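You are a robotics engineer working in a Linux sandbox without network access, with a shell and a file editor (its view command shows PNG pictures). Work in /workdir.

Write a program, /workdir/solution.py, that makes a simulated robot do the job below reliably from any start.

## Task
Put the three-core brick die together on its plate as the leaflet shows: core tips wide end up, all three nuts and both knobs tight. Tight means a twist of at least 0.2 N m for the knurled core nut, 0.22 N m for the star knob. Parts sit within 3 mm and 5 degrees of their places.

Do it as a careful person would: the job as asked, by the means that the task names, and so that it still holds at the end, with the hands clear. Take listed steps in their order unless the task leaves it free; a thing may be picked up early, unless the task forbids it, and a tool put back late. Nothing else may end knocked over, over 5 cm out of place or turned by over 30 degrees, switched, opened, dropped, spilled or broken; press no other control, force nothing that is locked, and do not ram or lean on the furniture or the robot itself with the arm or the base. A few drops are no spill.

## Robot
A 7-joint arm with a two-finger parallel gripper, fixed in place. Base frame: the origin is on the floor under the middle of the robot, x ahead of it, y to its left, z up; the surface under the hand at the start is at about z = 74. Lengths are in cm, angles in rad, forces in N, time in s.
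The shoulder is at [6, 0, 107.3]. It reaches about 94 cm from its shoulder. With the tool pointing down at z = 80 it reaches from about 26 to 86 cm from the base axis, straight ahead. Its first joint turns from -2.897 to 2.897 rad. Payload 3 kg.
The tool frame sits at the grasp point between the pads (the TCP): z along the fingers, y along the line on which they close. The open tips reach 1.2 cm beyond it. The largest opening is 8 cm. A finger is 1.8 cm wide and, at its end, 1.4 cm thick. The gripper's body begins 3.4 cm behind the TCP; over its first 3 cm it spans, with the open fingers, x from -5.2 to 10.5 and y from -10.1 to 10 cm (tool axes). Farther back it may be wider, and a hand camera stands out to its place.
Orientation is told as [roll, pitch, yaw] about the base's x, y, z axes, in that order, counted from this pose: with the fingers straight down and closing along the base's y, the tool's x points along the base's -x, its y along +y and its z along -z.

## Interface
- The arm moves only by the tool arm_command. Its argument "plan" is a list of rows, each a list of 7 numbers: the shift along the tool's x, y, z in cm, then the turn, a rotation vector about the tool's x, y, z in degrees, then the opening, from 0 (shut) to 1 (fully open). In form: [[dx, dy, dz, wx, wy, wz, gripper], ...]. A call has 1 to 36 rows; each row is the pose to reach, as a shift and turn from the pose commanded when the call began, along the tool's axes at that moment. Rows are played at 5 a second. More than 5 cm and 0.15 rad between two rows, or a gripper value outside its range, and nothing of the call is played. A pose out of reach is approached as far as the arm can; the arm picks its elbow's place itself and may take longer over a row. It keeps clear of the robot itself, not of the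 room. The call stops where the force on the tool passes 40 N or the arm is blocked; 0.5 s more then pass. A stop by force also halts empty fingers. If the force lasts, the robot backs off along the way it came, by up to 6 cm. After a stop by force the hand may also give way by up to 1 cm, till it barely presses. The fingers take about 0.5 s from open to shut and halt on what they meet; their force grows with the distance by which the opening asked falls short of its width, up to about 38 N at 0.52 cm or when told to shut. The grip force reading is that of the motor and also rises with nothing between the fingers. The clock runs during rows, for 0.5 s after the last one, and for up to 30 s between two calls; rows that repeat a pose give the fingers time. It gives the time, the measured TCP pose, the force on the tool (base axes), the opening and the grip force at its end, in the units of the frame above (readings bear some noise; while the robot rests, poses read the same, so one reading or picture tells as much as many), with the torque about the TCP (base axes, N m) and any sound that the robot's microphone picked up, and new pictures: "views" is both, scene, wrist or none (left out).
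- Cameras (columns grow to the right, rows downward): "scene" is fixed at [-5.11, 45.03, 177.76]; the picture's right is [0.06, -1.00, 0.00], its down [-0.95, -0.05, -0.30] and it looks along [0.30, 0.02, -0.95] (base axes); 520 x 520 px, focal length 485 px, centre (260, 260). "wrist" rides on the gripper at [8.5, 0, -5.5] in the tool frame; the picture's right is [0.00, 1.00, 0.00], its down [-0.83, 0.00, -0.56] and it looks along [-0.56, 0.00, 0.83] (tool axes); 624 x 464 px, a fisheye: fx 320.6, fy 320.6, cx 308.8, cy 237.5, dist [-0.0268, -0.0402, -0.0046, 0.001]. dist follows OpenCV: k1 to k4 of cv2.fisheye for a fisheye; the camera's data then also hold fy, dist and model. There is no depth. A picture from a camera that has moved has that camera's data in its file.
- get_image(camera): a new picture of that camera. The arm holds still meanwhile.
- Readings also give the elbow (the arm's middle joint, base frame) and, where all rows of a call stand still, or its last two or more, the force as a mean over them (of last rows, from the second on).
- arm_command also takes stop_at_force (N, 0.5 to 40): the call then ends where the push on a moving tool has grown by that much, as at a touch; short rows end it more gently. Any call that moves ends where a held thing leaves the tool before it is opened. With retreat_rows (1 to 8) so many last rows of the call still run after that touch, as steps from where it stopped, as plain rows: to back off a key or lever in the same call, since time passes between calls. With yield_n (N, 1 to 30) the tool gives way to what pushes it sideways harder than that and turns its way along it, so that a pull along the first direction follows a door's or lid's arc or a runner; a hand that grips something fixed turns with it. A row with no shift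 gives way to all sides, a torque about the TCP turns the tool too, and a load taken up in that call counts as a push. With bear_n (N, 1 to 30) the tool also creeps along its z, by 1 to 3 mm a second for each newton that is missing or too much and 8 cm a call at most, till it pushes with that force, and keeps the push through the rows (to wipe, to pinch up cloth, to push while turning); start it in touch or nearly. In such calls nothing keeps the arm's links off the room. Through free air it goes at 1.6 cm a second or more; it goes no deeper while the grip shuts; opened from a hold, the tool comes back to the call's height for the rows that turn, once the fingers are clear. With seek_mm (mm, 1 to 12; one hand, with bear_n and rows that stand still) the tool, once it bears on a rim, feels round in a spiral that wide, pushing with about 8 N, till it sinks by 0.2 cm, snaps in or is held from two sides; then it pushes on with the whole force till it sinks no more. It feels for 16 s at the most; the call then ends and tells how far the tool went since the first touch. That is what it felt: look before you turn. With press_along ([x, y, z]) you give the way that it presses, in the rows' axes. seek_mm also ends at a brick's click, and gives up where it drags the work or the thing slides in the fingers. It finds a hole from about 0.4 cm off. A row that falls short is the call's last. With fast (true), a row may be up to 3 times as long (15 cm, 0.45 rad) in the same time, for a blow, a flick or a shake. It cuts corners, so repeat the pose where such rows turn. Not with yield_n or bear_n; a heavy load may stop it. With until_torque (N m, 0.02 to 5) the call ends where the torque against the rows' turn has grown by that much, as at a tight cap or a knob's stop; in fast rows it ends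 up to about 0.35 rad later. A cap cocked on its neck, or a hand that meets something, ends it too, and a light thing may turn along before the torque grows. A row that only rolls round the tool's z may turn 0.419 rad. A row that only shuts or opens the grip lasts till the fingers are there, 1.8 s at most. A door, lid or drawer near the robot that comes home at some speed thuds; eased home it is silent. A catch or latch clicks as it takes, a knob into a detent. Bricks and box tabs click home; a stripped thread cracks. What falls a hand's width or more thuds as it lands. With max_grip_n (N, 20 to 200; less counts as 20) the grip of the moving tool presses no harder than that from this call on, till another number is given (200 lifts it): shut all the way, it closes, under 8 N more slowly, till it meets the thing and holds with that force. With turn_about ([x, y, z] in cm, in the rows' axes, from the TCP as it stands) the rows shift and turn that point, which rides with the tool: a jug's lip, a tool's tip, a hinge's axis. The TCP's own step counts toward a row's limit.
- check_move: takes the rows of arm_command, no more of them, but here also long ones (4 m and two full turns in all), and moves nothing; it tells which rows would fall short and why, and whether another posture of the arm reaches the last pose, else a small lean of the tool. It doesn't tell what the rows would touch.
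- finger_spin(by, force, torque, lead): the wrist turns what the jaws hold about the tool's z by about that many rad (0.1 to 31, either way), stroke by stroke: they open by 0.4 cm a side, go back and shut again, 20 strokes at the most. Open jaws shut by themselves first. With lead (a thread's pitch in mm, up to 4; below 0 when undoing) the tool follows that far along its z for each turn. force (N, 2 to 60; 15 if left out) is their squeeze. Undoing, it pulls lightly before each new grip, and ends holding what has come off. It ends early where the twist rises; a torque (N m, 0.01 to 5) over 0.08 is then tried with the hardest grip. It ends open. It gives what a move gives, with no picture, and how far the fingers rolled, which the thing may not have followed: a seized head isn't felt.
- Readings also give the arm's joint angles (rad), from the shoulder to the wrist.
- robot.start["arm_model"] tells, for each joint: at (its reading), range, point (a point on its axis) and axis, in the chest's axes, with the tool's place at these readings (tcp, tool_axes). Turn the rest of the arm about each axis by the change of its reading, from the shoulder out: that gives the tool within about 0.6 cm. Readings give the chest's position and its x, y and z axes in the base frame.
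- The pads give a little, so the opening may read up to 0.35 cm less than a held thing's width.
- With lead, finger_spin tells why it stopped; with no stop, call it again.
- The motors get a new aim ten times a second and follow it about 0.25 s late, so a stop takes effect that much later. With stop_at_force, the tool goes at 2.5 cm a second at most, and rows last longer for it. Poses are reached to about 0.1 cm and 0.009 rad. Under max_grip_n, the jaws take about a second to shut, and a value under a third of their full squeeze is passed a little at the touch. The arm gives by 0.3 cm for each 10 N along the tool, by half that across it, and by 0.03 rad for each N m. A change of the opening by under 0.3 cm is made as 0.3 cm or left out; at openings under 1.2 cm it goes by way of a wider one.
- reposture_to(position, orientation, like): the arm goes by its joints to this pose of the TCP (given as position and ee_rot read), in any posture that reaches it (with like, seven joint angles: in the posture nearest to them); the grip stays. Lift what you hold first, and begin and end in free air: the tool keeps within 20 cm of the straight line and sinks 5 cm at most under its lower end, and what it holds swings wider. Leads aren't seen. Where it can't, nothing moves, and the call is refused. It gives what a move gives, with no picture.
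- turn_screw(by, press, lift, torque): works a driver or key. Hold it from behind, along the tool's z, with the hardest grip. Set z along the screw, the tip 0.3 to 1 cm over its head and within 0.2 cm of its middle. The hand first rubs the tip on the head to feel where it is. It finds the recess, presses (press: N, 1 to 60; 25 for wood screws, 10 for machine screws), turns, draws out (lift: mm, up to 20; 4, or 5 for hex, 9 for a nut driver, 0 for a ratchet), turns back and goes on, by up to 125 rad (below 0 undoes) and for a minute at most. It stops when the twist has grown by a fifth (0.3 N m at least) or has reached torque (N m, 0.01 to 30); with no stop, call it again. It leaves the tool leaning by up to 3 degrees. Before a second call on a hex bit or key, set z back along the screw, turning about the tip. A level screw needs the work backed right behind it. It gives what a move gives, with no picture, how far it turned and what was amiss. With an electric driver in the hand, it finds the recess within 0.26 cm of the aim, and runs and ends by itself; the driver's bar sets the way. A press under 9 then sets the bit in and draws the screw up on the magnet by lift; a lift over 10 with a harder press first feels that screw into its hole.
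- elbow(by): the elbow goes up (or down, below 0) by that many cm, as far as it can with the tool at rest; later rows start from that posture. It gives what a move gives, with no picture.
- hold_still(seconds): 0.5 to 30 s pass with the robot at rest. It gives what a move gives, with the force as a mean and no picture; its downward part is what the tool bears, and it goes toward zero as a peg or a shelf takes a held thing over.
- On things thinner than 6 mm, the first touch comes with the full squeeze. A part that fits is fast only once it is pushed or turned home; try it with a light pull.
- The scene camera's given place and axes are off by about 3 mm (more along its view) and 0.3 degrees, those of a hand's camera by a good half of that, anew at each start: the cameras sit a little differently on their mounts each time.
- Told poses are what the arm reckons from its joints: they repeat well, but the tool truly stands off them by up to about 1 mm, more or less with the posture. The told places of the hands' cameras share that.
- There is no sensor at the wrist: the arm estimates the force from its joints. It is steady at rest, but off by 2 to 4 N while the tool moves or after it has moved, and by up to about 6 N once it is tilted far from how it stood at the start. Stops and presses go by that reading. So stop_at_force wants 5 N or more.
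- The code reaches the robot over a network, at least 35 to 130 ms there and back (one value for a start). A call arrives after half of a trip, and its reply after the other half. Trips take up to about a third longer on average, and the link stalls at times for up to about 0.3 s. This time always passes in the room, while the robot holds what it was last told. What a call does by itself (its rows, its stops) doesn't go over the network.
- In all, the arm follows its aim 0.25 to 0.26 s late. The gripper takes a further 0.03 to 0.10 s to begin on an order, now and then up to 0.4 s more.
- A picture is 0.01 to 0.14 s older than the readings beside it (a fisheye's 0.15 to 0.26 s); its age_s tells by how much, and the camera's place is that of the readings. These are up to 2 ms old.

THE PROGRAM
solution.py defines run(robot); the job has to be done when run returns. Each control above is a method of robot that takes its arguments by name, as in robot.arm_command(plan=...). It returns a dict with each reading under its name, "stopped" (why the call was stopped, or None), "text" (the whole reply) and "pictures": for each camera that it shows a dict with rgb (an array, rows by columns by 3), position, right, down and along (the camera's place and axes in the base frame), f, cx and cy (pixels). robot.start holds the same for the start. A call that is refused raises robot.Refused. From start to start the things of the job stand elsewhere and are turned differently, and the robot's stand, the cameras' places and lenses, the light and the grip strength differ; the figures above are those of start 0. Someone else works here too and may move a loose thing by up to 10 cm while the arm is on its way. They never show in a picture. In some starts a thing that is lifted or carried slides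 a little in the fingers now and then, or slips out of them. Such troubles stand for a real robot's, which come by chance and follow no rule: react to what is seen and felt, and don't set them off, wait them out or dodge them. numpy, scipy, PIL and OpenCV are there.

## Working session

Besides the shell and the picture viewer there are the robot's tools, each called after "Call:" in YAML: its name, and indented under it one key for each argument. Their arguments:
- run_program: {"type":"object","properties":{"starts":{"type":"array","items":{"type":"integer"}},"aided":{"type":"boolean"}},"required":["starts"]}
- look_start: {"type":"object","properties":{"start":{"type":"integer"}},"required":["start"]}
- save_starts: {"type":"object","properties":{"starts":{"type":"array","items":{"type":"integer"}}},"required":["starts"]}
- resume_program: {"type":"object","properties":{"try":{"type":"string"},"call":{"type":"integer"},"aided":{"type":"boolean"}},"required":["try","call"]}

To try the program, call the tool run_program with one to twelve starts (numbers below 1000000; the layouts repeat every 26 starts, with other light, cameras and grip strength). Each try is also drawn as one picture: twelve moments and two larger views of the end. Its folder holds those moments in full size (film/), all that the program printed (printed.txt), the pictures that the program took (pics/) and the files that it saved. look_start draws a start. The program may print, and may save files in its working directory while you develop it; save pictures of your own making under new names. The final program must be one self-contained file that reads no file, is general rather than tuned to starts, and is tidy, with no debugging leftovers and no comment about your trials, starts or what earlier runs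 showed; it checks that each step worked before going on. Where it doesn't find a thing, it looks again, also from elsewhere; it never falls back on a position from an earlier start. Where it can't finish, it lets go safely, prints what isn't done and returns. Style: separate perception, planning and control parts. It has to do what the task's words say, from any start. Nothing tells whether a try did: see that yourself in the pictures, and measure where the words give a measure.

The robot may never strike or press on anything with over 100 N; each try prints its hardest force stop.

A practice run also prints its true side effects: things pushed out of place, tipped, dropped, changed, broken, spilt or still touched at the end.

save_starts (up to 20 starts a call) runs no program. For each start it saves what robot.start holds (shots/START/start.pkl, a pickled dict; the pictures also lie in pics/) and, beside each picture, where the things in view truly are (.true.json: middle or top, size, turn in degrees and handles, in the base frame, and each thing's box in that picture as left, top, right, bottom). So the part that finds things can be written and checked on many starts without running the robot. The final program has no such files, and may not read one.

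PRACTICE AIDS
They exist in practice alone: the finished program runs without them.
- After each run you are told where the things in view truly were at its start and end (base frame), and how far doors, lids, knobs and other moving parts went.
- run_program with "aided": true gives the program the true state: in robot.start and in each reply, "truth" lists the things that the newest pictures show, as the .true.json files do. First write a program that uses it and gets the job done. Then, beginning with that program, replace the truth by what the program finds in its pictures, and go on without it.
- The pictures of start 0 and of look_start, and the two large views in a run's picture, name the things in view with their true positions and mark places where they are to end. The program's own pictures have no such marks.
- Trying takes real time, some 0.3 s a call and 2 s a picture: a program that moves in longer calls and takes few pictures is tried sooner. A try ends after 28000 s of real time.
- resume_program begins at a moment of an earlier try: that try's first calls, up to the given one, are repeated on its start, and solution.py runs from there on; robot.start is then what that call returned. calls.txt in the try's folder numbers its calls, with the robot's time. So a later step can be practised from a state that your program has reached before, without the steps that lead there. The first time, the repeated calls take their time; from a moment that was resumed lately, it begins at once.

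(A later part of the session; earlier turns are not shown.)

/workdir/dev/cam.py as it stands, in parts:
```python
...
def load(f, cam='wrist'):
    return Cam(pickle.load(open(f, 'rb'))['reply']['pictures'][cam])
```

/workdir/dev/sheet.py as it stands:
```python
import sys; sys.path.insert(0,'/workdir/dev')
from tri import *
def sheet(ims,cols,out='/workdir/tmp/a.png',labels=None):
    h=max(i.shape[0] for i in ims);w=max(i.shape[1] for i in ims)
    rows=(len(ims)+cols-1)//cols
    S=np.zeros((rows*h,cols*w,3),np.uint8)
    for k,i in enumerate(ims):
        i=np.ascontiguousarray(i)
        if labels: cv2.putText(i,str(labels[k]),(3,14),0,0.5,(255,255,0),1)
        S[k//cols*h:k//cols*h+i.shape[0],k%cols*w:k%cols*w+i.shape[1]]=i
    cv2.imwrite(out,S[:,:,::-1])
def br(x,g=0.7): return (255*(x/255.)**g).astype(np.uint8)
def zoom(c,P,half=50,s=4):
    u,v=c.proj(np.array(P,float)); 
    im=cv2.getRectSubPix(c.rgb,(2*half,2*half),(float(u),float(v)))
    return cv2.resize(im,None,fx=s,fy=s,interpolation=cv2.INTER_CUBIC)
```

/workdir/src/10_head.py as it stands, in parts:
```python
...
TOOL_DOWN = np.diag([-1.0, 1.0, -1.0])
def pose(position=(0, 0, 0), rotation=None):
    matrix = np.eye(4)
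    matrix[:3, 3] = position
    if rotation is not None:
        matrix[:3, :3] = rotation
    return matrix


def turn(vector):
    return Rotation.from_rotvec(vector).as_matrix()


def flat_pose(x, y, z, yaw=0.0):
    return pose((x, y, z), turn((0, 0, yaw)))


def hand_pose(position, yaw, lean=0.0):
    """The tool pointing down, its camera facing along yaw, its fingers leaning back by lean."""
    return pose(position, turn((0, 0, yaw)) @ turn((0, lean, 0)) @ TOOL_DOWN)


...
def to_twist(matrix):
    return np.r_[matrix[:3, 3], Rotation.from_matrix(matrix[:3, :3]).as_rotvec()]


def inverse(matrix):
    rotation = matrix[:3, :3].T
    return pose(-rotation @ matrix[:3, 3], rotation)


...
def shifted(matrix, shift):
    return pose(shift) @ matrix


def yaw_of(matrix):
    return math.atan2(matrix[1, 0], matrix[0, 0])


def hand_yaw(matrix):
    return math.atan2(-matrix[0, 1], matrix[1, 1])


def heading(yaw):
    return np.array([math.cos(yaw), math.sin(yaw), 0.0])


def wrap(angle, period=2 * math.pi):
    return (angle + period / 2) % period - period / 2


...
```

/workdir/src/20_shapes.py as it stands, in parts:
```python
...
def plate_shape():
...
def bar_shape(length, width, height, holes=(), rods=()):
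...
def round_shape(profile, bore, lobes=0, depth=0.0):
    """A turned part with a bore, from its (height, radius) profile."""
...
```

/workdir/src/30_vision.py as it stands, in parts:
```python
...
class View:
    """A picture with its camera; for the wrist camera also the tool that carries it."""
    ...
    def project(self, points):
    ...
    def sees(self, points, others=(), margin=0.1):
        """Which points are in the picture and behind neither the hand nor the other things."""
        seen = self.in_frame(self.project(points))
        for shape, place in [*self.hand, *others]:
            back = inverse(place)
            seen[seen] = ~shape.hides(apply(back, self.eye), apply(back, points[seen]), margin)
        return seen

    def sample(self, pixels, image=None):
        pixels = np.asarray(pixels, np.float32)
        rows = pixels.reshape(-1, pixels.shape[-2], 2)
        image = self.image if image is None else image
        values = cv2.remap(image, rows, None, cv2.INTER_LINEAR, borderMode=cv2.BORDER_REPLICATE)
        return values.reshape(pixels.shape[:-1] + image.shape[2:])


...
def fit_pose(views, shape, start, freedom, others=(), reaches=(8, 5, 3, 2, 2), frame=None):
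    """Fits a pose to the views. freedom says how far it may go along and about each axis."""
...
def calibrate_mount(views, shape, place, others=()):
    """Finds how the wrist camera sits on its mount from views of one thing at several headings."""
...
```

```bash
cd /workdir && cat > dev/exp3.py <<'EOF'
import pickle
np.set_printoptions(precision=3, suppress=True, linewidth=170)
SH = dict(bridge=bar_shape(29, 1.6, 1.2, rods=(-7.2, 0, 7.2)), sleeve=round_shape([(0, .9), (1.8, .9)], .44),
          tip=round_shape([(0, 1.08), (1.0, 1.7), (2.2, 1.7)], .44), nut=round_shape([(0, 1.32), (1.3, 1.32)], .42),
          knob=round_shape([(0, 1.66), (1.5, 1.66)], .42, 6, .13), short=bar_shape(11.9, 1.8, 3, [(-4, .35), (4, .35)]),
          long=bar_shape(15.6, 1.8, 3, [(-6.9, .35), (6.9, .35)]), clamp=bar_shape(29, 1.8, 1, [(-13.6, .35), (0, .45), (13.6, .35)]))
PL = plate_shape()
class A:
    def __init__(s, robot):
        s.r = robot; s.rep = robot.start; s.g = 1.0; s.err = np.zeros(6); s.n = 0
    @property
    def tool(s):
        return pose(s.rep['position'], Rotation.from_euler('xyz', s.rep['ee_rot']).as_matrix() @ TOOL_DOWN)
    def rel(s, tws, hold=0, step=3.0, **kw):
        rows = []; prev = np.zeros(6)
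        for tw in tws:
            d = tw - prev; n = max(1, math.ceil(max(np.linalg.norm(d[:3]) / step, np.linalg.norm(d[3:]) / 0.13)))
            rows += [prev + d * k / n for k in range(1, n + 1)]; prev = tw
        rows += [prev] * hold
        s.rep = s.r.arm_command(plan=[[*map(float, r[:3]), *map(float, np.degrees(r[3:])), float(s.g)] for r in rows], **kw)
        if s.rep['stopped']: print('   stopped:', s.rep['stopped'])
        return s.rep
    def go(s, *Ts, **kw):
        return s.rel([to_twist(inverse(s.tool) @ T) for T in Ts], **kw)
    def up(s, dz, **kw):
        return s.go(shifted(s.tool, (0, 0, dz)), **kw)
    def grip(s, w, **kw):
        s.g = w / 8; return s.rel([np.zeros(6)], **kw)
    def look(s, name=''):
        r = s.r.get_image(camera='wrist'); s.n += 1
        pickle.dump({'reply': r, 'last': s.rep, 'err': s.err}, open(f'{s.n:03d}_{name}.pkl', 'wb'))
        return View(r['pictures']['wrist'], s.rep['gripper_width'], s.err)
    def say(s, t):
        r = s.rep; print(t, r['time'], r['position'], r['ee_rot'], 'F', r['ft_force'], 'T', r['torque'], 'w', r['gripper_width'], r['gripper_force'], {k: v for k, v in r.items() if k not in ('time', 'position', 'ee_rot', 'ft_force', 'torque', 'gripper_width', 'gripper_force', 'text', 'joint angles', 'elbow', 'chest position', 'chest axes', 'pictures', 'truth', 'stopped') and 'joints allow' not in k})
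K = [1, 1, 1, 100, 100, 100]
def calib(a, P):
    V = []
    for yaw in (-45, 15, 75, 135):
        y = math.radians(yaw); a.go(hand_pose(P[:3, 3] + heading(y) * 4 + (0, 0, 17), y), hold=2); V.append(a.look('cal'))
    a.err, P = calibrate_mount(V, PL, P); print('mount', a.err, to_twist(P)); return P
def pick(a, kind, T, yaw, gz, width, others=(), turnfree=0.1):
    sh = SH[kind]
    a.g = min(1, (width + 2.5) / 8)
    a.go(hand_pose(np.r_[a.tool[:2, 3], 87], hand_yaw(a.tool)), hand_pose(T[:3, 3] + heading(yaw) * 3 + (0, 0, 12), yaw), hand_pose(T[:3, 3] + heading(yaw) * 3 + (0, 0, gz + 5), yaw), hold=2)
    v = a.look(kind + '_hover'); f = fit_pose([v], sh, T, [1, 1, .05, 0, 0, turnfree], reaches=(12, 8, 5, 3, 2)); print(kind, 'hover', to_twist(f.pose), f.support)
    if turnfree: yaw += wrap(yaw_of(f.pose) - yaw_of(T))
    T = f.pose; G = hand_pose(T[:3, 3] + (0, 0, gz), yaw)
    a.go(shifted(G, (0, 0, 3)), shifted(G, (0, 0, 1.5))); a.go(G, stop_at_force=8, hold=2); a.say('  at part'); print('  miss', to_twist(inverse(G) @ a.tool) * K)
    v2 = a.look(kind + '_at'); f = fit_pose([v, v2], sh, T, [1, 1, .1, 0, 0, turnfree]); print('  both', to_twist(inverse(T) @ f.pose) * K, f.support)
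    H = inverse(v2.tool) @ f.pose; print('  hand', to_twist(H @ pose(rotation=TOOL_DOWN)) * K)
    a.grip(0, hold=2); a.say('  shut')
    a.up(87 - a.tool[2, 3], hold=2); a.say('  lifted')
    v = a.look(kind + '_lift'); f = fit_pose([v], sh, v.tool @ H, [.2, .2, .2, .03, .03, .03], frame=v.tool); H2 = inverse(v.tool) @ f.pose
    print('  inhand', to_twist(H2 @ pose(rotation=TOOL_DOWN)) * K, f.support, f.spread * K)
    return H, H2
def hover(a, kind, H, P, seat, dz, others):
    sh = SH[kind]
    G = shifted(P @ seat, (0, 0, dz)) @ inverse(H)
    a.go(hand_pose(np.r_[G[:2, 3], 87], hand_yaw(G)), G, hold=2)
    for k in range(3):
        v = a.look(kind + '_seat'); held = [(sh, v.tool @ H)]
        fp = fit_pose([v], PL, P, [.3, .3, .2, .003, .003, .01], held + others)
        fh = fit_pose([v], sh, v.tool @ H, [.02, .1, .02, .01, .01, .03 if kind in ('bridge', 'short', 'long', 'clamp') else 0], frame=v.tool, reaches=(4, 3, 2, 2))
        want = shifted(fp.pose @ seat, (0, 0, dz)); off = to_twist(inverse(want) @ fh.pose)
        print('  plate', to_twist(inverse(P) @ fp.pose) * K, round(fp.support, 2), 'held', to_twist(inverse(v.tool @ H) @ fh.pose) * K, round(fh.support, 2), 'off', off * K)
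        if k == 2: break
        d = want[:3, 3] - fh.pose[:3, 3]; dy = -off[5] if kind in ('bridge', 'short', 'long', 'clamp') else 0
        tgt = pose(v.tool[:3, 3] + d, turn((0, 0, dy)) @ v.tool[:3, :3])
        a.rel([to_twist(inverse(v.tool) @ tgt)], hold=2)
    return fh.pose[2, 3] - a.tool[2, 3] - (fp.pose @ seat)[2, 3]
EOF
cat > dev/exp3b.py <<'EOF'
def run(robot):
    a = A(robot)
    P = calib(a, flat_pose(38, 52.1, 74, math.radians(-45)))
    a.go(hand_pose(P[:3, 3] + (0, 0, 14), 0.8), hold=2)
    for i, d in ((0, .03), (0, .03), (0, .03), (0, -.09), (1, .03), (1, .03), (1, -.06), (5, .002), (5, .002), (5, .002), (5, -.006), (0, 0), (0, 0)):
        T0 = a.tool; tw = np.zeros(6); tw[i] = d; a.rel([tw], hold=2); print('step', i, d, to_twist(inverse(T0) @ a.tool) * K)
    H, H2 = pick(a, 'bridge', flat_pose(29.5, 43.1, 74, math.radians(-46)), math.radians(44), 4.6, 0.8)
    seat = flat_pose(0, 0, 1.0)
    z = hover(a, 'bridge', H2, P, seat, 1.7, [])
    a.up(-2.0, stop_at_force=8); a.say('down'); print('left', a.tool[2, 3] + z)
    a.look('bridge_in'); a.grip(3); a.up(5, hold=2); a.look('bridge_done')
    B = P @ seat
    for kind, xy, z0, gz, w in (('sleeve', (58.6, 54.0), 2.2, 1.75, 1.8), ('tip', (56, 37.8), 4.0, 1.9, 3.4), ('nut', (40.8, 27.3), 6.2, 1.35, 2.7)):
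        H, H2 = pick(a, kind, flat_pose(*xy, 74), math.radians(45), gz, w, turnfree=0)
        seat = flat_pose(7.2, 0, z0, math.radians(45))
        z = hover(a, kind, H, P, seat, 7.2 - z0 + 0.5, [(SH['bridge'], B)])
        a.up(-(7.2 - z0 + 0.8), stop_at_force=6); a.say('down'); print('left', a.tool[2, 3] + z)
        a.look(kind + '_in')
        if kind == 'nut':
            for k in range(4):
                a.rep = robot.finger_spin(by=12, force=20, torque=0.3, lead=1.25); a.say('spin'); print('left', a.tool[2, 3] + z)
                a.look('spin')
            print(a.rep['text'])
        a.grip(w + 1.5); a.up(6, hold=2); a.look(kind + '_done')
EOF
cat src/10_head.py src/20_shapes.py src/30_vision.py dev/exp3.py dev/exp3b.py > solution.py
```

```text
(no output)
```

Call:
run_program:
  starts: [0]
  aided: true

```text
start 0: the program ran to its end; ended at 290 s after 106 calls; force stops 0; side effects: none; picture: runs/005_start0/film.png
truly, at the start (base frame, cm): core bridge middle [29.5, 43.1, 77.1], turned -46.0 degrees; core sleeve middle [59.0, 27.5, 74.9], turned 134.0 degrees; core tip middle [56.0, 37.8, 75.1], turned 156.0 degrees; core sleeve middle [58.6, 54.0, 74.9], turned 96.0 degrees; core tip middle [52.7, 26.4, 75.1], turned -63.0 degrees; core sleeve middle [70.3, 37.6, 74.9], turned -25.0 degrees; core tip middle [62.2, 44.3, 75.1], turned 128.0 degrees; short liner middle [14.1, 64.2, 75.5], turned -34.0 degrees; short liner middle [21.1, 71.0, 75.5], turned -37.0 degrees; short liner middle [22.7, 82.2, 75.5], turned -112.0 degrees; short liner middle [42.9, 65.6, 75.5], turned -31.0 degrees; long liner middle [6.6, 60.8, 75.5], turned -56.0 degrees; clamp bar middle [20.3, 36.1, 74.5], turned -46.0 degrees; long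 liner middle [-1.2, 59.2, 75.5], turned 145.0 degrees; clamp bar middle [23.5, 41.1, 74.5], turned -36.0 degrees; knurled core nut middle [40.8, 27.3, 74.6], turned 109.0 degrees
truly, at the end (base frame, cm): core bridge middle [38.0, 52.1, 78.0], turned -45.0 degrees; core sleeve middle [59.0, 27.5, 74.9], turned 134.0 degrees; core tip middle [44.7, 49.6, 75.1], turned 152.0 degrees; core sleeve middle [43.1, 46.9, 77.0], turned 97.0 degrees; core tip middle [52.7, 26.4, 75.1], turned -63.0 degrees; core sleeve middle [70.3, 37.6, 74.9], turned -25.0 degrees; core tip middle [62.2, 44.3, 75.1], turned 128.0 degrees; short liner middle [14.1, 64.2, 75.5], turned -34.0 degrees; short liner middle [21.1, 71.0, 75.5], turned -37.0 degrees; short liner middle [22.7, 82.2, 75.5], turned -112.0 degrees; short liner middle [42.9, 65.6, 75.5], turned -31.0 degrees; long liner middle [6.6, 60.8, 75.5], turned -56.0 degrees; clamp bar middle [20.3, 36.1, 74.5], turned -46.0 degrees; long liner middle [-1.2, 59.2, 75.5], turned 145.0 degrees; clamp bar middle [23.5, 41.1, 74.5], turned -36.0 degrees; knurled core nut middle [43.1, 47.0, 80.8], turned 110.0 degrees
}
  lifted 95.3 [40.82, 27.32, 87.02] [-0.003, -0.004, 0.784] F [0.0, 0.3, -0.6] T [-0.03, -0.06, 0.01] w 2.56 38.1 {'mean force': [-0.02, -0.02, -0.38]}
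  inhand [ 0.075 -0.012  1.301  0.526 -0.44  78.564] 0.7056652903556824 [0.107 0.011 0.068 1.501 1.443 3.   ]
  plate [0.004 0.001 0.022 0.098 0.075 0.16 ] 0.86 held [ 0.005  0.005  0.01   0.052 -0.146  0.   ] 0.71 off [ 0.063  0.057  0.029 -0.097 -0.122 -0.174]
  plate [ 0.004 -0.011  0.034  0.149  0.067  0.166] 0.85 held [ 0.004  0.006  0.011  0.026 -0.094  0.   ] 0.72 off [-0.038  0.048  0.027 -0.162 -0.024 -0.165]
  plate [-0.026 -0.004  0.011  0.16   0.037  0.137] 0.86 held [ 0.005  0.005  0.01  -0.042 -0.11  -0.   ] 0.68 off [-0.025 -0.058  0.01  -0.196 -0.029 -0.145]
   stopped: stopped in row 1: the force on the tool changed by as much as was asked; the commanded pose now lies on the row's line, as far along as the tool got
down 102.2 [43.1, 47.06, 82.22] [-0.002, -0.005, 0.784] F [0.1, -0.7, 1.4] T [0.1, -0.04, 0.05] w 2.56 38.1 {'stopped in row 1': "the force on the tool changed by as much as was asked; the commanded pose now lies on the row's line, as far along as the tool got"}
left 0.6595786714078287
spin 151.3 [43.08, 46.94, 82.08] [-0.021, 0.004, 1.346] F [0.3, -0.6, 0.5] T [0.04, -0.08, -0.08] w 4.09 0.1 {'mean force': [0.27, -0.66, 0.45], 'fingers rolled': 12.008, 'strokes': 6}
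left 0.5195786714078281
spin 192.1 [43.03, 47.03, 81.96] [0.003, -0.007, -1.238] F [0.6, -1.2, 0.6] T [0.2, -0.06, 0.16] w 4.05 0.0 {'mean force': [0.65, -0.91, 0.16], 'fingers rolled': 12.008, 'strokes': 5}
left 0.39957867140782355
spin 240.7 [43.05, 46.96, 81.84] [-0.012, -0.009, -0.681] F [0.6, 0.3, 0.0] T [-0.05, -0.09, -0.03] w 3.94 0.1 {'mean force': [0.78, 0.17, -0.05], 'fingers rolled': 12.008, 'strokes': 5}
left 0.2795786714078332
spin 287.4 [43.14, 47.0, 81.89] [0.0, 0.012, 0.953] F [0.2, -0.9, 0.3] T [0.03, -0.11, -0.02] w 3.98 0.0 {'mean force': [0.08, -0.86, 0.3], 'fingers rolled': 5.69, 'strokes': 5}
left 0.32957867140783037
time: 287.4
position: [43.14, 47.0, 81.89]
ee_rot: [0.0, 0.012, 0.953]
ft_force: [0.2, -0.9, 0.3]
mean force: [0.08, -0.86, 0.3]
torque: [0.03, -0.11, -0.02]
gripper_width: 3.98
gripper_force: 0.0
joint angles: [0.716, 0.548, 0.185, 2.016, -0.171, 0.604, 0.063]
elbow: [22.73, 16.51, 130.0]
chest position: [0.0, -0.01, 107.28]
chest axes: [[1.0, 0.0, 0.0], [0.0, 1.0, 0.0], [0.0, 0.0, 1.0]]
fingers rolled: 5.69
strokes: 5
stopped: the twist at the wrist rose to the torque asked for
```

```bash
cd /workdir; cat $(ls -d runs/* | tail -1)/printed.txt
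```

```text
mount [ 0.04  -0.122  0.128  0.001 -0.    -0.   ] [37.997 52.135 74.011  0.     0.    -0.786]
step 0 0.03 [0. 0. 0. 0. 0. 0.]
step 0 0.03 [ 0.064 -0.006  0.02   0.     0.     0.   ]
step 0 0.03 [0. 0. 0. 0. 0. 0.]
step 0 -0.09 [0. 0. 0. 0. 0. 0.]
step 1 0.03 [-0.043  0.028 -0.01   0.     0.     0.   ]
step 1 0.03 [0. 0. 0. 0. 0. 0.]
step 1 -0.06 [0. 0. 0. 0. 0. 0.]
step 5 0.002 [0. 0. 0. 0. 0. 0.]
step 5 0.002 [0. 0. 0. 0. 0. 0.]
step 5 0.002 [ 0.     0.     0.    -0.    -0.102  0.8  ]
step 5 -0.006 [ 0.     0.     0.    -0.1    0.003 -0.8  ]
step 0 0 [ 0.    0.   -0.01  0.    0.    0.  ]
step 0 0 [ 0.   -0.    0.01  0.    0.    0.  ]
bridge hover [29.48  43.104 74.015  0.     0.    -0.802] 0.7871431708335876
  at part 35.6 [29.47, 43.1, 78.6] [-0.002, -0.005, 0.773] F [0.5, 0.3, 0.7] T [-0.03, -0.02, 0.02] w 3.25 0.1 {'mean force': [0.56, 0.25, 0.56]}
  miss [ 0.01   0.004  0.015  0.199 -0.5   -0.448]
  both [ 0.017  0.001  0.042  0.    -0.     0.108] 0.717770516872406
  hand [  0.044  -0.011   4.557   0.311   0.597 157.509]
  shut 37.1 [29.48, 43.09, 78.6] [-0.002, -0.005, 0.773] F [0.7, 0.4, 0.8] T [-0.05, 0.0, 0.02] w 0.76 38.1 {'mean force': [0.64, 0.27, 0.7]}
  lifted 38.7 [29.48, 43.04, 86.99] [-0.002, -0.005, 0.773] F [0.4, -0.7, -5.6] T [0.06, -0.03, 0.03] w 0.76 37.9 {'mean force': [0.28, -0.34, -5.02]}
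  inhand [  0.002   0.005   4.567  -0.588  -0.185 157.67 ] 0.657932460308075 [0.014 0.013 0.009 0.142 0.338 0.15 ]
  plate [-0.015 -0.019  0.007  0.139  0.006  0.087] 0.92 held [-0.005  0.006  0.005  0.259  0.071  0.027] 0.69 off [0.003 0.102 0.041 0.208 0.142 0.161]
  plate [-0.015 -0.006  0.029  0.18  -0.029  0.044] 0.93 held [-0.002  0.005  0.005  0.178  0.15   0.104] 0.69 off [ 0.013 -0.05  -0.018  0.112  0.22   0.253]
  plate [-0.032  0.007  0.019  0.234  0.004  0.11 ] 0.91 held [-0.004  0.006  0.004  0.26   0.028 -0.   ] 0.7 off [-0.062  0.01   0.011  0.143  0.097 -0.74 ]
down 45.3 [38.02, 52.14, 79.53] [-0.002, 0.001, 0.783] F [1.1, -1.7, -0.1] T [0.12, 0.09, 0.27] w 0.76 37.8 {}
left -0.049087749480534626
sleeve hover [58.64  54.096 74.006  0.    -0.     0.   ] 0.9476460814476013
  at part 54.8 [58.69, 54.02, 75.66] [0.003, -0.002, 0.784] F [1.0, -0.4, 1.7] T [-0.04, 0.06, 0.12] w 4.28 0.2 {'mean force': [0.8, -0.3, 1.37]}
  miss [ 0.018 -0.089  0.096 -0.3   -0.2    0.14 ]
  both [-0.014 -0.009  0.034  0.    -0.     0.   ] 0.9061588644981384
  hand [ 0.01   0.058  1.632  0.497  0.007 78.501]
  shut 56.2 [58.66, 54.06, 75.67] [0.0, 0.0, 0.784] F [0.7, 0.2, 0.6] T [-0.09, 0.05, 0.08] w 1.69 38.1 {'mean force': [0.64, -0.06, 0.81]}
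  lifted 58.0 [58.65, 54.02, 87.01] [0.0, 0.0, 0.784] F [1.0, -0.3, -0.3] T [0.1, 0.0, -0.02] w 1.69 38.1 {'mean force': [0.58, -0.25, 0.15]}
  inhand [ 0.008 -0.002  1.646 -0.155 -0.347 78.498] 1.0 [0.049 0.01  0.033 1.32  0.981 3.   ]
  plate [ 0.011 -0.004  0.001  0.118  0.075  0.145] 0.87 held [ 0.044 -0.05  -0.014  0.186 -0.126 -0.001] 0.92 off [ 0.004  0.015  0.05   0.014  0.063 -0.362]
  plate [-0.003 -0.013  0.036  0.151  0.062  0.147] 0.85 held [ 0.044 -0.051 -0.014  0.21  -0.1   -0.001] 0.9 off [ 0.004  0.012 -0.054  0.035  0.089 -0.369]
  plate [ 0.007 -0.003  0.03   0.163  0.055  0.206] 0.87 held [ 0.044 -0.05  -0.013  0.185 -0.137 -0.001] 0.94 off [ 0.005  0.011  0.042 -0.002  0.059 -0.376]
   stopped: stopped in row 2: the force on the tool changed by as much as was asked; the commanded pose now lies on the row's line, as far along as the tool got
down 65.3 [43.12, 47.08, 81.02] [0.005, -0.002, 0.782] F [-0.5, -1.1, 1.8] T [0.02, -0.01, 0.03] w 1.69 38.5 {'stopped in row 2': "the force on the tool changed by as much as was asked; the commanded pose now lies on the row's line, as far along as the tool got"}
left 3.1524405376325007
tip hover [56.076 37.763 73.993  0.    -0.     0.   ] 0.8787878751754761
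  at part 73.7 [56.09, 37.74, 75.86] [0.002, 0.0, 0.785] F [1.0, 0.1, 1.0] T [0.05, 0.06, 0.08] w 5.89 0.1 {'mean force': [0.53, -0.09, 0.49]}
  miss [ 0.007 -0.026  0.033 -0.2   -0.     0.04 ]
  both [-0.019  0.004  0.038  0.     0.     0.   ] 0.8145695328712463
  hand [ 0.003  0.011  1.814  0.246 -0.101 78.592]
  shut 75.2 [56.09, 37.75, 75.86] [0.002, 0.0, 0.785] F [0.7, 0.2, 0.8] T [0.05, 0.08, 0.05] w 3.29 37.7 {'mean force': [0.8, 0.08, 0.83]}
  lifted 77.0 [56.01, 37.78, 87.02] [0.002, 0.0, 0.785] F [1.1, 0.7, -0.1] T [0.0, 0.1, -0.06] w 3.29 37.3 {'mean force': [0.53, -0.03, 0.25]}
  inhand [ 0.038 -0.005  1.787  1.343  2.746 78.591] 0.8446676135063171 [0.036 0.01  0.023 1.001 0.548 3.   ]
  plate [ 0.003 -0.006  0.037  0.165  0.044  0.155] 0.86 held [ 0.013 -0.019 -0.004  0.062  0.229  0.   ] 0.62 off [ 0.023 -0.03  -0.075 -0.076  0.315 -0.153]
  plate [-0.008 -0.007  0.038  0.155  0.075  0.198] 0.84 held [ 0.012 -0.018 -0.002 -0.123  0.249  0.001] 0.64 off [ 0.026 -0.029 -0.062 -0.279  0.305 -0.197]
  plate [ 0.001 -0.019  0.005  0.134  0.08   0.115] 0.85 held [ 0.008 -0.016 -0.004 -0.274  0.165  0.001] 0.67 off [ 0.017  0.07   0.016 -0.439  0.236 -0.128]
   stopped: stopped in row 1: the force on the tool changed by as much as was asked; the commanded pose now lies on the row's line, as far along as the tool got
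down 83.7 [43.17, 47.17, 82.89] [0.002, 0.0, 0.785] F [1.1, 0.1, 0.7] T [-0.07, 0.08, 0.09] w 3.29 38.1 {'stopped in row 1': "the force on the tool changed by as much as was asked; the commanded pose now lies on the row's line, as far along as the tool got"}
left 3.0662956615294945
nut hover [40.828 27.294 74.007 -0.    -0.    -0.   ] 0.8467240333557129
  at part 92.0 [40.88, 27.31, 75.37] [-0.004, -0.004, 0.786] F [0.1, 0.9, 0.2] T [-0.14, 0.0, 0.05] w 5.19 0.1 {'mean force': [0.34, 0.41, 0.26]}
  miss [-0.048 -0.025 -0.013  0.4   -0.4   -0.059]
  both [-0.024 -0.009  0.041  0.    -0.     0.   ] 0.7766761779785156
  hand [ 0.061  0.     1.333 -0.102  0.375 78.565]
  shut 93.5 [40.89, 27.3, 75.35] [-0.004, -0.004, 0.786] F [0.6, 1.0, 0.4] T [-0.13, 0.02, 0.04] w 2.56 37.5 {'mean force': [0.52, 1.04, 0.35]}
  lifted 95.3 [40.82, 27.32, 87.02] [-0.003, -0.004, 0.784] F [0.0, 0.3, -0.6] T [-0.03, -0.06, 0.01] w 2.56 38.1 {'mean force': [-0.02, -0.02, -0.38]}
  inhand [ 0.075 -0.012  1.301  0.526 -0.44  78.564] 0.7056652903556824 [0.107 0.011 0.068 1.501 1.443 3.   ]
  plate [0.004 0.001 0.022 0.098 0.075 0.16 ] 0.86 held [ 0.005  0.005  0.01   0.052 -0.146  0.   ] 0.71 off [ 0.063  0.057  0.029 -0.097 -0.122 -0.174]
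  plate [ 0.004 -0.011  0.034  0.149  0.067  0.166] 0.85 held [ 0.004  0.006  0.011  0.026 -0.094  0.   ] 0.72 off [-0.038  0.048  0.027 -0.162 -0.024 -0.165]
  plate [-0.026 -0.004  0.011  0.16   0.037  0.137] 0.86 held [ 0.005  0.005  0.01  -0.042 -0.11  -0.   ] 0.68 off [-0.025 -0.058  0.01  -0.196 -0.029 -0.145]
   stopped: stopped in row 1: the force on the tool changed by as much as was asked; the commanded pose now lies on the row's line, as far along as the tool got
down 102.2 [43.1, 47.06, 82.22] [-0.002, -0.005, 0.784] F [0.1, -0.7, 1.4] T [0.1, -0.04, 0.05] w 2.56 38.1 {'stopped in row 1': "the force on the tool changed by as much as was asked; the commanded pose now lies on the row's line, as far along as the tool got"}
left 0.6595786714078287
spin 151.3 [43.08, 46.94, 82.08] [-0.021, 0.004, 1.346] F [0.3, -0.6, 0.5] T [0.04, -0.08, -0.08] w 4.09 0.1 {'mean force': [0.27, -0.66, 0.45], 'fingers rolled': 12.008, 'strokes': 6}
left 0.5195786714078281
spin 192.1 [43.03, 47.03, 81.96] [0.003, -0.007, -1.238] F [0.6, -1.2, 0.6] T [0.2, -0.06, 0.16] w 4.05 0.0 {'mean force': [0.65, -0.91, 0.16], 'fingers rolled': 12.008, 'strokes': 5}
left 0.39957867140782355
spin 240.7 [43.05, 46.96, 81.84] [-0.012, -0.009, -0.681] F [0.6, 0.3, 0.0] T [-0.05, -0.09, -0.03] w 3.94 0.1 {'mean force': [0.78, 0.17, -0.05], 'fingers rolled': 12.008, 'strokes': 5}
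left 0.2795786714078332
spin 287.4 [43.14, 47.0, 81.89] [0.0, 0.012, 0.953] F [0.2, -0.9, 0.3] T [0.03, -0.11, -0.02] w 3.98 0.0 {'mean force': [0.08, -0.86, 0.3], 'fingers rolled': 5.69, 'strokes': 5}
left 0.32957867140783037
time: 287.4
position: [43.14, 47.0, 81.89]
ee_rot: [0.0, 0.012, 0.953]
ft_force: [0.2, -0.9, 0.3]
mean force: [0.08, -0.86, 0.3]
torque: [0.03, -0.11, -0.02]
gripper_width: 3.98
gripper_force: 0.0
joint angles: [0.716, 0.548, 0.185, 2.016, -0.171, 0.604, 0.063]
elbow: [22.73, 16.51, 130.0]
chest position: [0.0, -0.01, 107.28]
chest axes: [[1.0, 0.0, 0.0], [0.0, 1.0, 0.0], [0.0, 0.0, 1.0]]
fingers rolled: 5.69
strokes: 5
stopped: the twist at the wrist rose to the torque asked for
```

```bash
cd /workdir; ls runs/005_start0/film; python3 - <<'EOF'
import sys; sys.path.insert(0,'dev')
from dbg import *
import collections
S=collections.defaultdict(list)
def chroma(c):
    c=np.asarray(c,float)+4; return np.array([np.log(c[...,0]/c[...,2]),np.log(c[...,0]/c[...,1]),np.log(c.mean(-1))]).T
for i in range(26):
    s=pickle.load(open(f'shots/{i}/start.pkl','rb'))
    for cam in ('scene','wrist'):
        v=View(s['pictures'][cam],8 if cam=='wrist' else None)
        ch=chroma(v.image.reshape(-1,3)); w=(ch[:,0]>0.45)&(ch[:,0]<1.3)&(ch[:,1]>0.15)&(ch[:,1]<0.55)
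        wood=np.median(ch[w],0); S[cam+' wood'].append(wood)
        S[cam+' woodspread'].append(np.percentile(ch[w],90,axis=0)-np.percentile(ch[w],10,axis=0))
        for t in json.load(open(f'shots/{i}/pics/000_{cam}.true.json'))['things']:
            P=np.array(t['centre'],float);P[2]=t['foot_top_z'][1]
            if 'bridge' in t['name']: P[2]=75.2
            P+=heading(np.radians(t['yaw']))*({'core sleeve':.68,'core tip':1.1,'knurled core nut':.9}.get(t['name'],2))
            if v.sees(P[None])[0]: S[cam+' '+t['name']].append(chroma(v.sample(v.project(P[None])))[0]-wood)
for k in sorted(S): print(k.ljust(24),len(S[k]),*[np.percentile(np.array(S[k])[:,j],[0,10,50,90,100]).round(2) for j in range(3)])
EOF
```

```text
00_0s.png
01_12s.png
02_23s.png
03_36s.png
04_47s.png
05_61s.png
06_66s.png
07_80s.png
08_90s.png
09_151s.png
10_241s.png
11_290s.png
scene clamp bar          52 [-1.35 -1.31 -1.21 -0.56 -0.2 ] [-0.66 -0.65 -0.57 -0.25 -0.07] [-0.56 -0.11  0.15  0.65  1.06]
scene core bridge        26 [-0.68 -0.57 -0.53 -0.49 -0.11] [-0.29 -0.26 -0.25 -0.23 -0.04] [-0.25 -0.01  0.61  0.88  1.09]
scene core sleeve        78 [-0.69 -0.52 -0.28 -0.07  0.02] [-0.32 -0.24 -0.12 -0.02  0.02] [-2.09 -0.79 -0.27  0.09  0.29]
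scene core tip           78 [-0.61 -0.51 -0.46 -0.34 -0.04] [-0.28 -0.25 -0.22 -0.15 -0.01] [-0.16  0.18  0.89  0.99  1.08]
scene knurled core nut   26 [-0.34 -0.12  0.22  0.43  0.48] [-0.28 -0.21 -0.05 -0.01  0.01] [-0.12  0.02  0.44  0.83  0.88]
scene long liner         52 [-0.61 -0.54 -0.52 -0.47 -0.39] [-0.28 -0.26 -0.25 -0.22 -0.18] [-0.76 -0.08  0.4   0.65  1.04]
scene short liner        104 [-0.59 -0.53 -0.51 -0.44 -0.21] [-0.27 -0.25 -0.24 -0.2  -0.09] [-0.56  0.16  0.37  0.55  1.  ]
scene wood               26 [0.47 0.51 0.58 0.66 0.69] [0.2  0.22 0.25 0.29 0.31] [4.24 4.31 4.48 4.64 4.7 ]
scene woodspread         26 [0.06 0.12 0.15 0.17 0.19] [0.03 0.05 0.05 0.06 0.07] [0.31 0.32 0.35 0.52 0.59]
wrist clamp bar          35 [-1.38 -1.35 -1.27 -1.23 -1.15] [-0.69 -0.67 -0.62 -0.58 -0.55] [-0.58 -0.24  0.21  0.3   0.45]
wrist core bridge        23 [-0.56 -0.55 -0.53 -0.47 -0.42] [-0.26 -0.26 -0.25 -0.22 -0.19] [-0.35  0.05  0.55  0.87  1.01]
wrist core sleeve        61 [-0.57 -0.53 -0.24 -0.06  0.  ] [-0.28 -0.26 -0.12 -0.02  0.02] [-1.33 -0.82 -0.3   0.04  0.36]
wrist core tip           65 [-0.65 -0.59 -0.48 -0.41 -0.15] [-0.29 -0.26 -0.23 -0.19 -0.05] [0.32 0.61 0.85 0.94 1.05]
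wrist knurled core nut   18 [-0.66 -0.47  0.4   0.54  0.6 ] [-0.27 -0.23 -0.02  0.01  0.03] [-0.14 -0.03  0.2   0.8   0.83]
wrist long liner         24 [-0.6  -0.55 -0.52 -0.5  -0.48] [-0.27 -0.26 -0.25 -0.24 -0.18] [0.12 0.23 0.35 0.6  0.82]
wrist short liner        66 [-0.57 -0.52 -0.5  -0.47 -0.42] [-0.27 -0.25 -0.24 -0.22 -0.2 ] [0.06 0.2  0.35 0.45 0.6 ]
wrist wood               26 [0.48 0.51 0.58 0.68 0.71] [0.18 0.22 0.25 0.3  0.33] [4.21 4.39 4.59 4.74 4.87]
wrist woodspread         26 [0.06 0.12 0.16 0.2  0.21] [0.04 0.05 0.06 0.08 0.08] [0.32 0.35 0.42 0.64 0.78]
```

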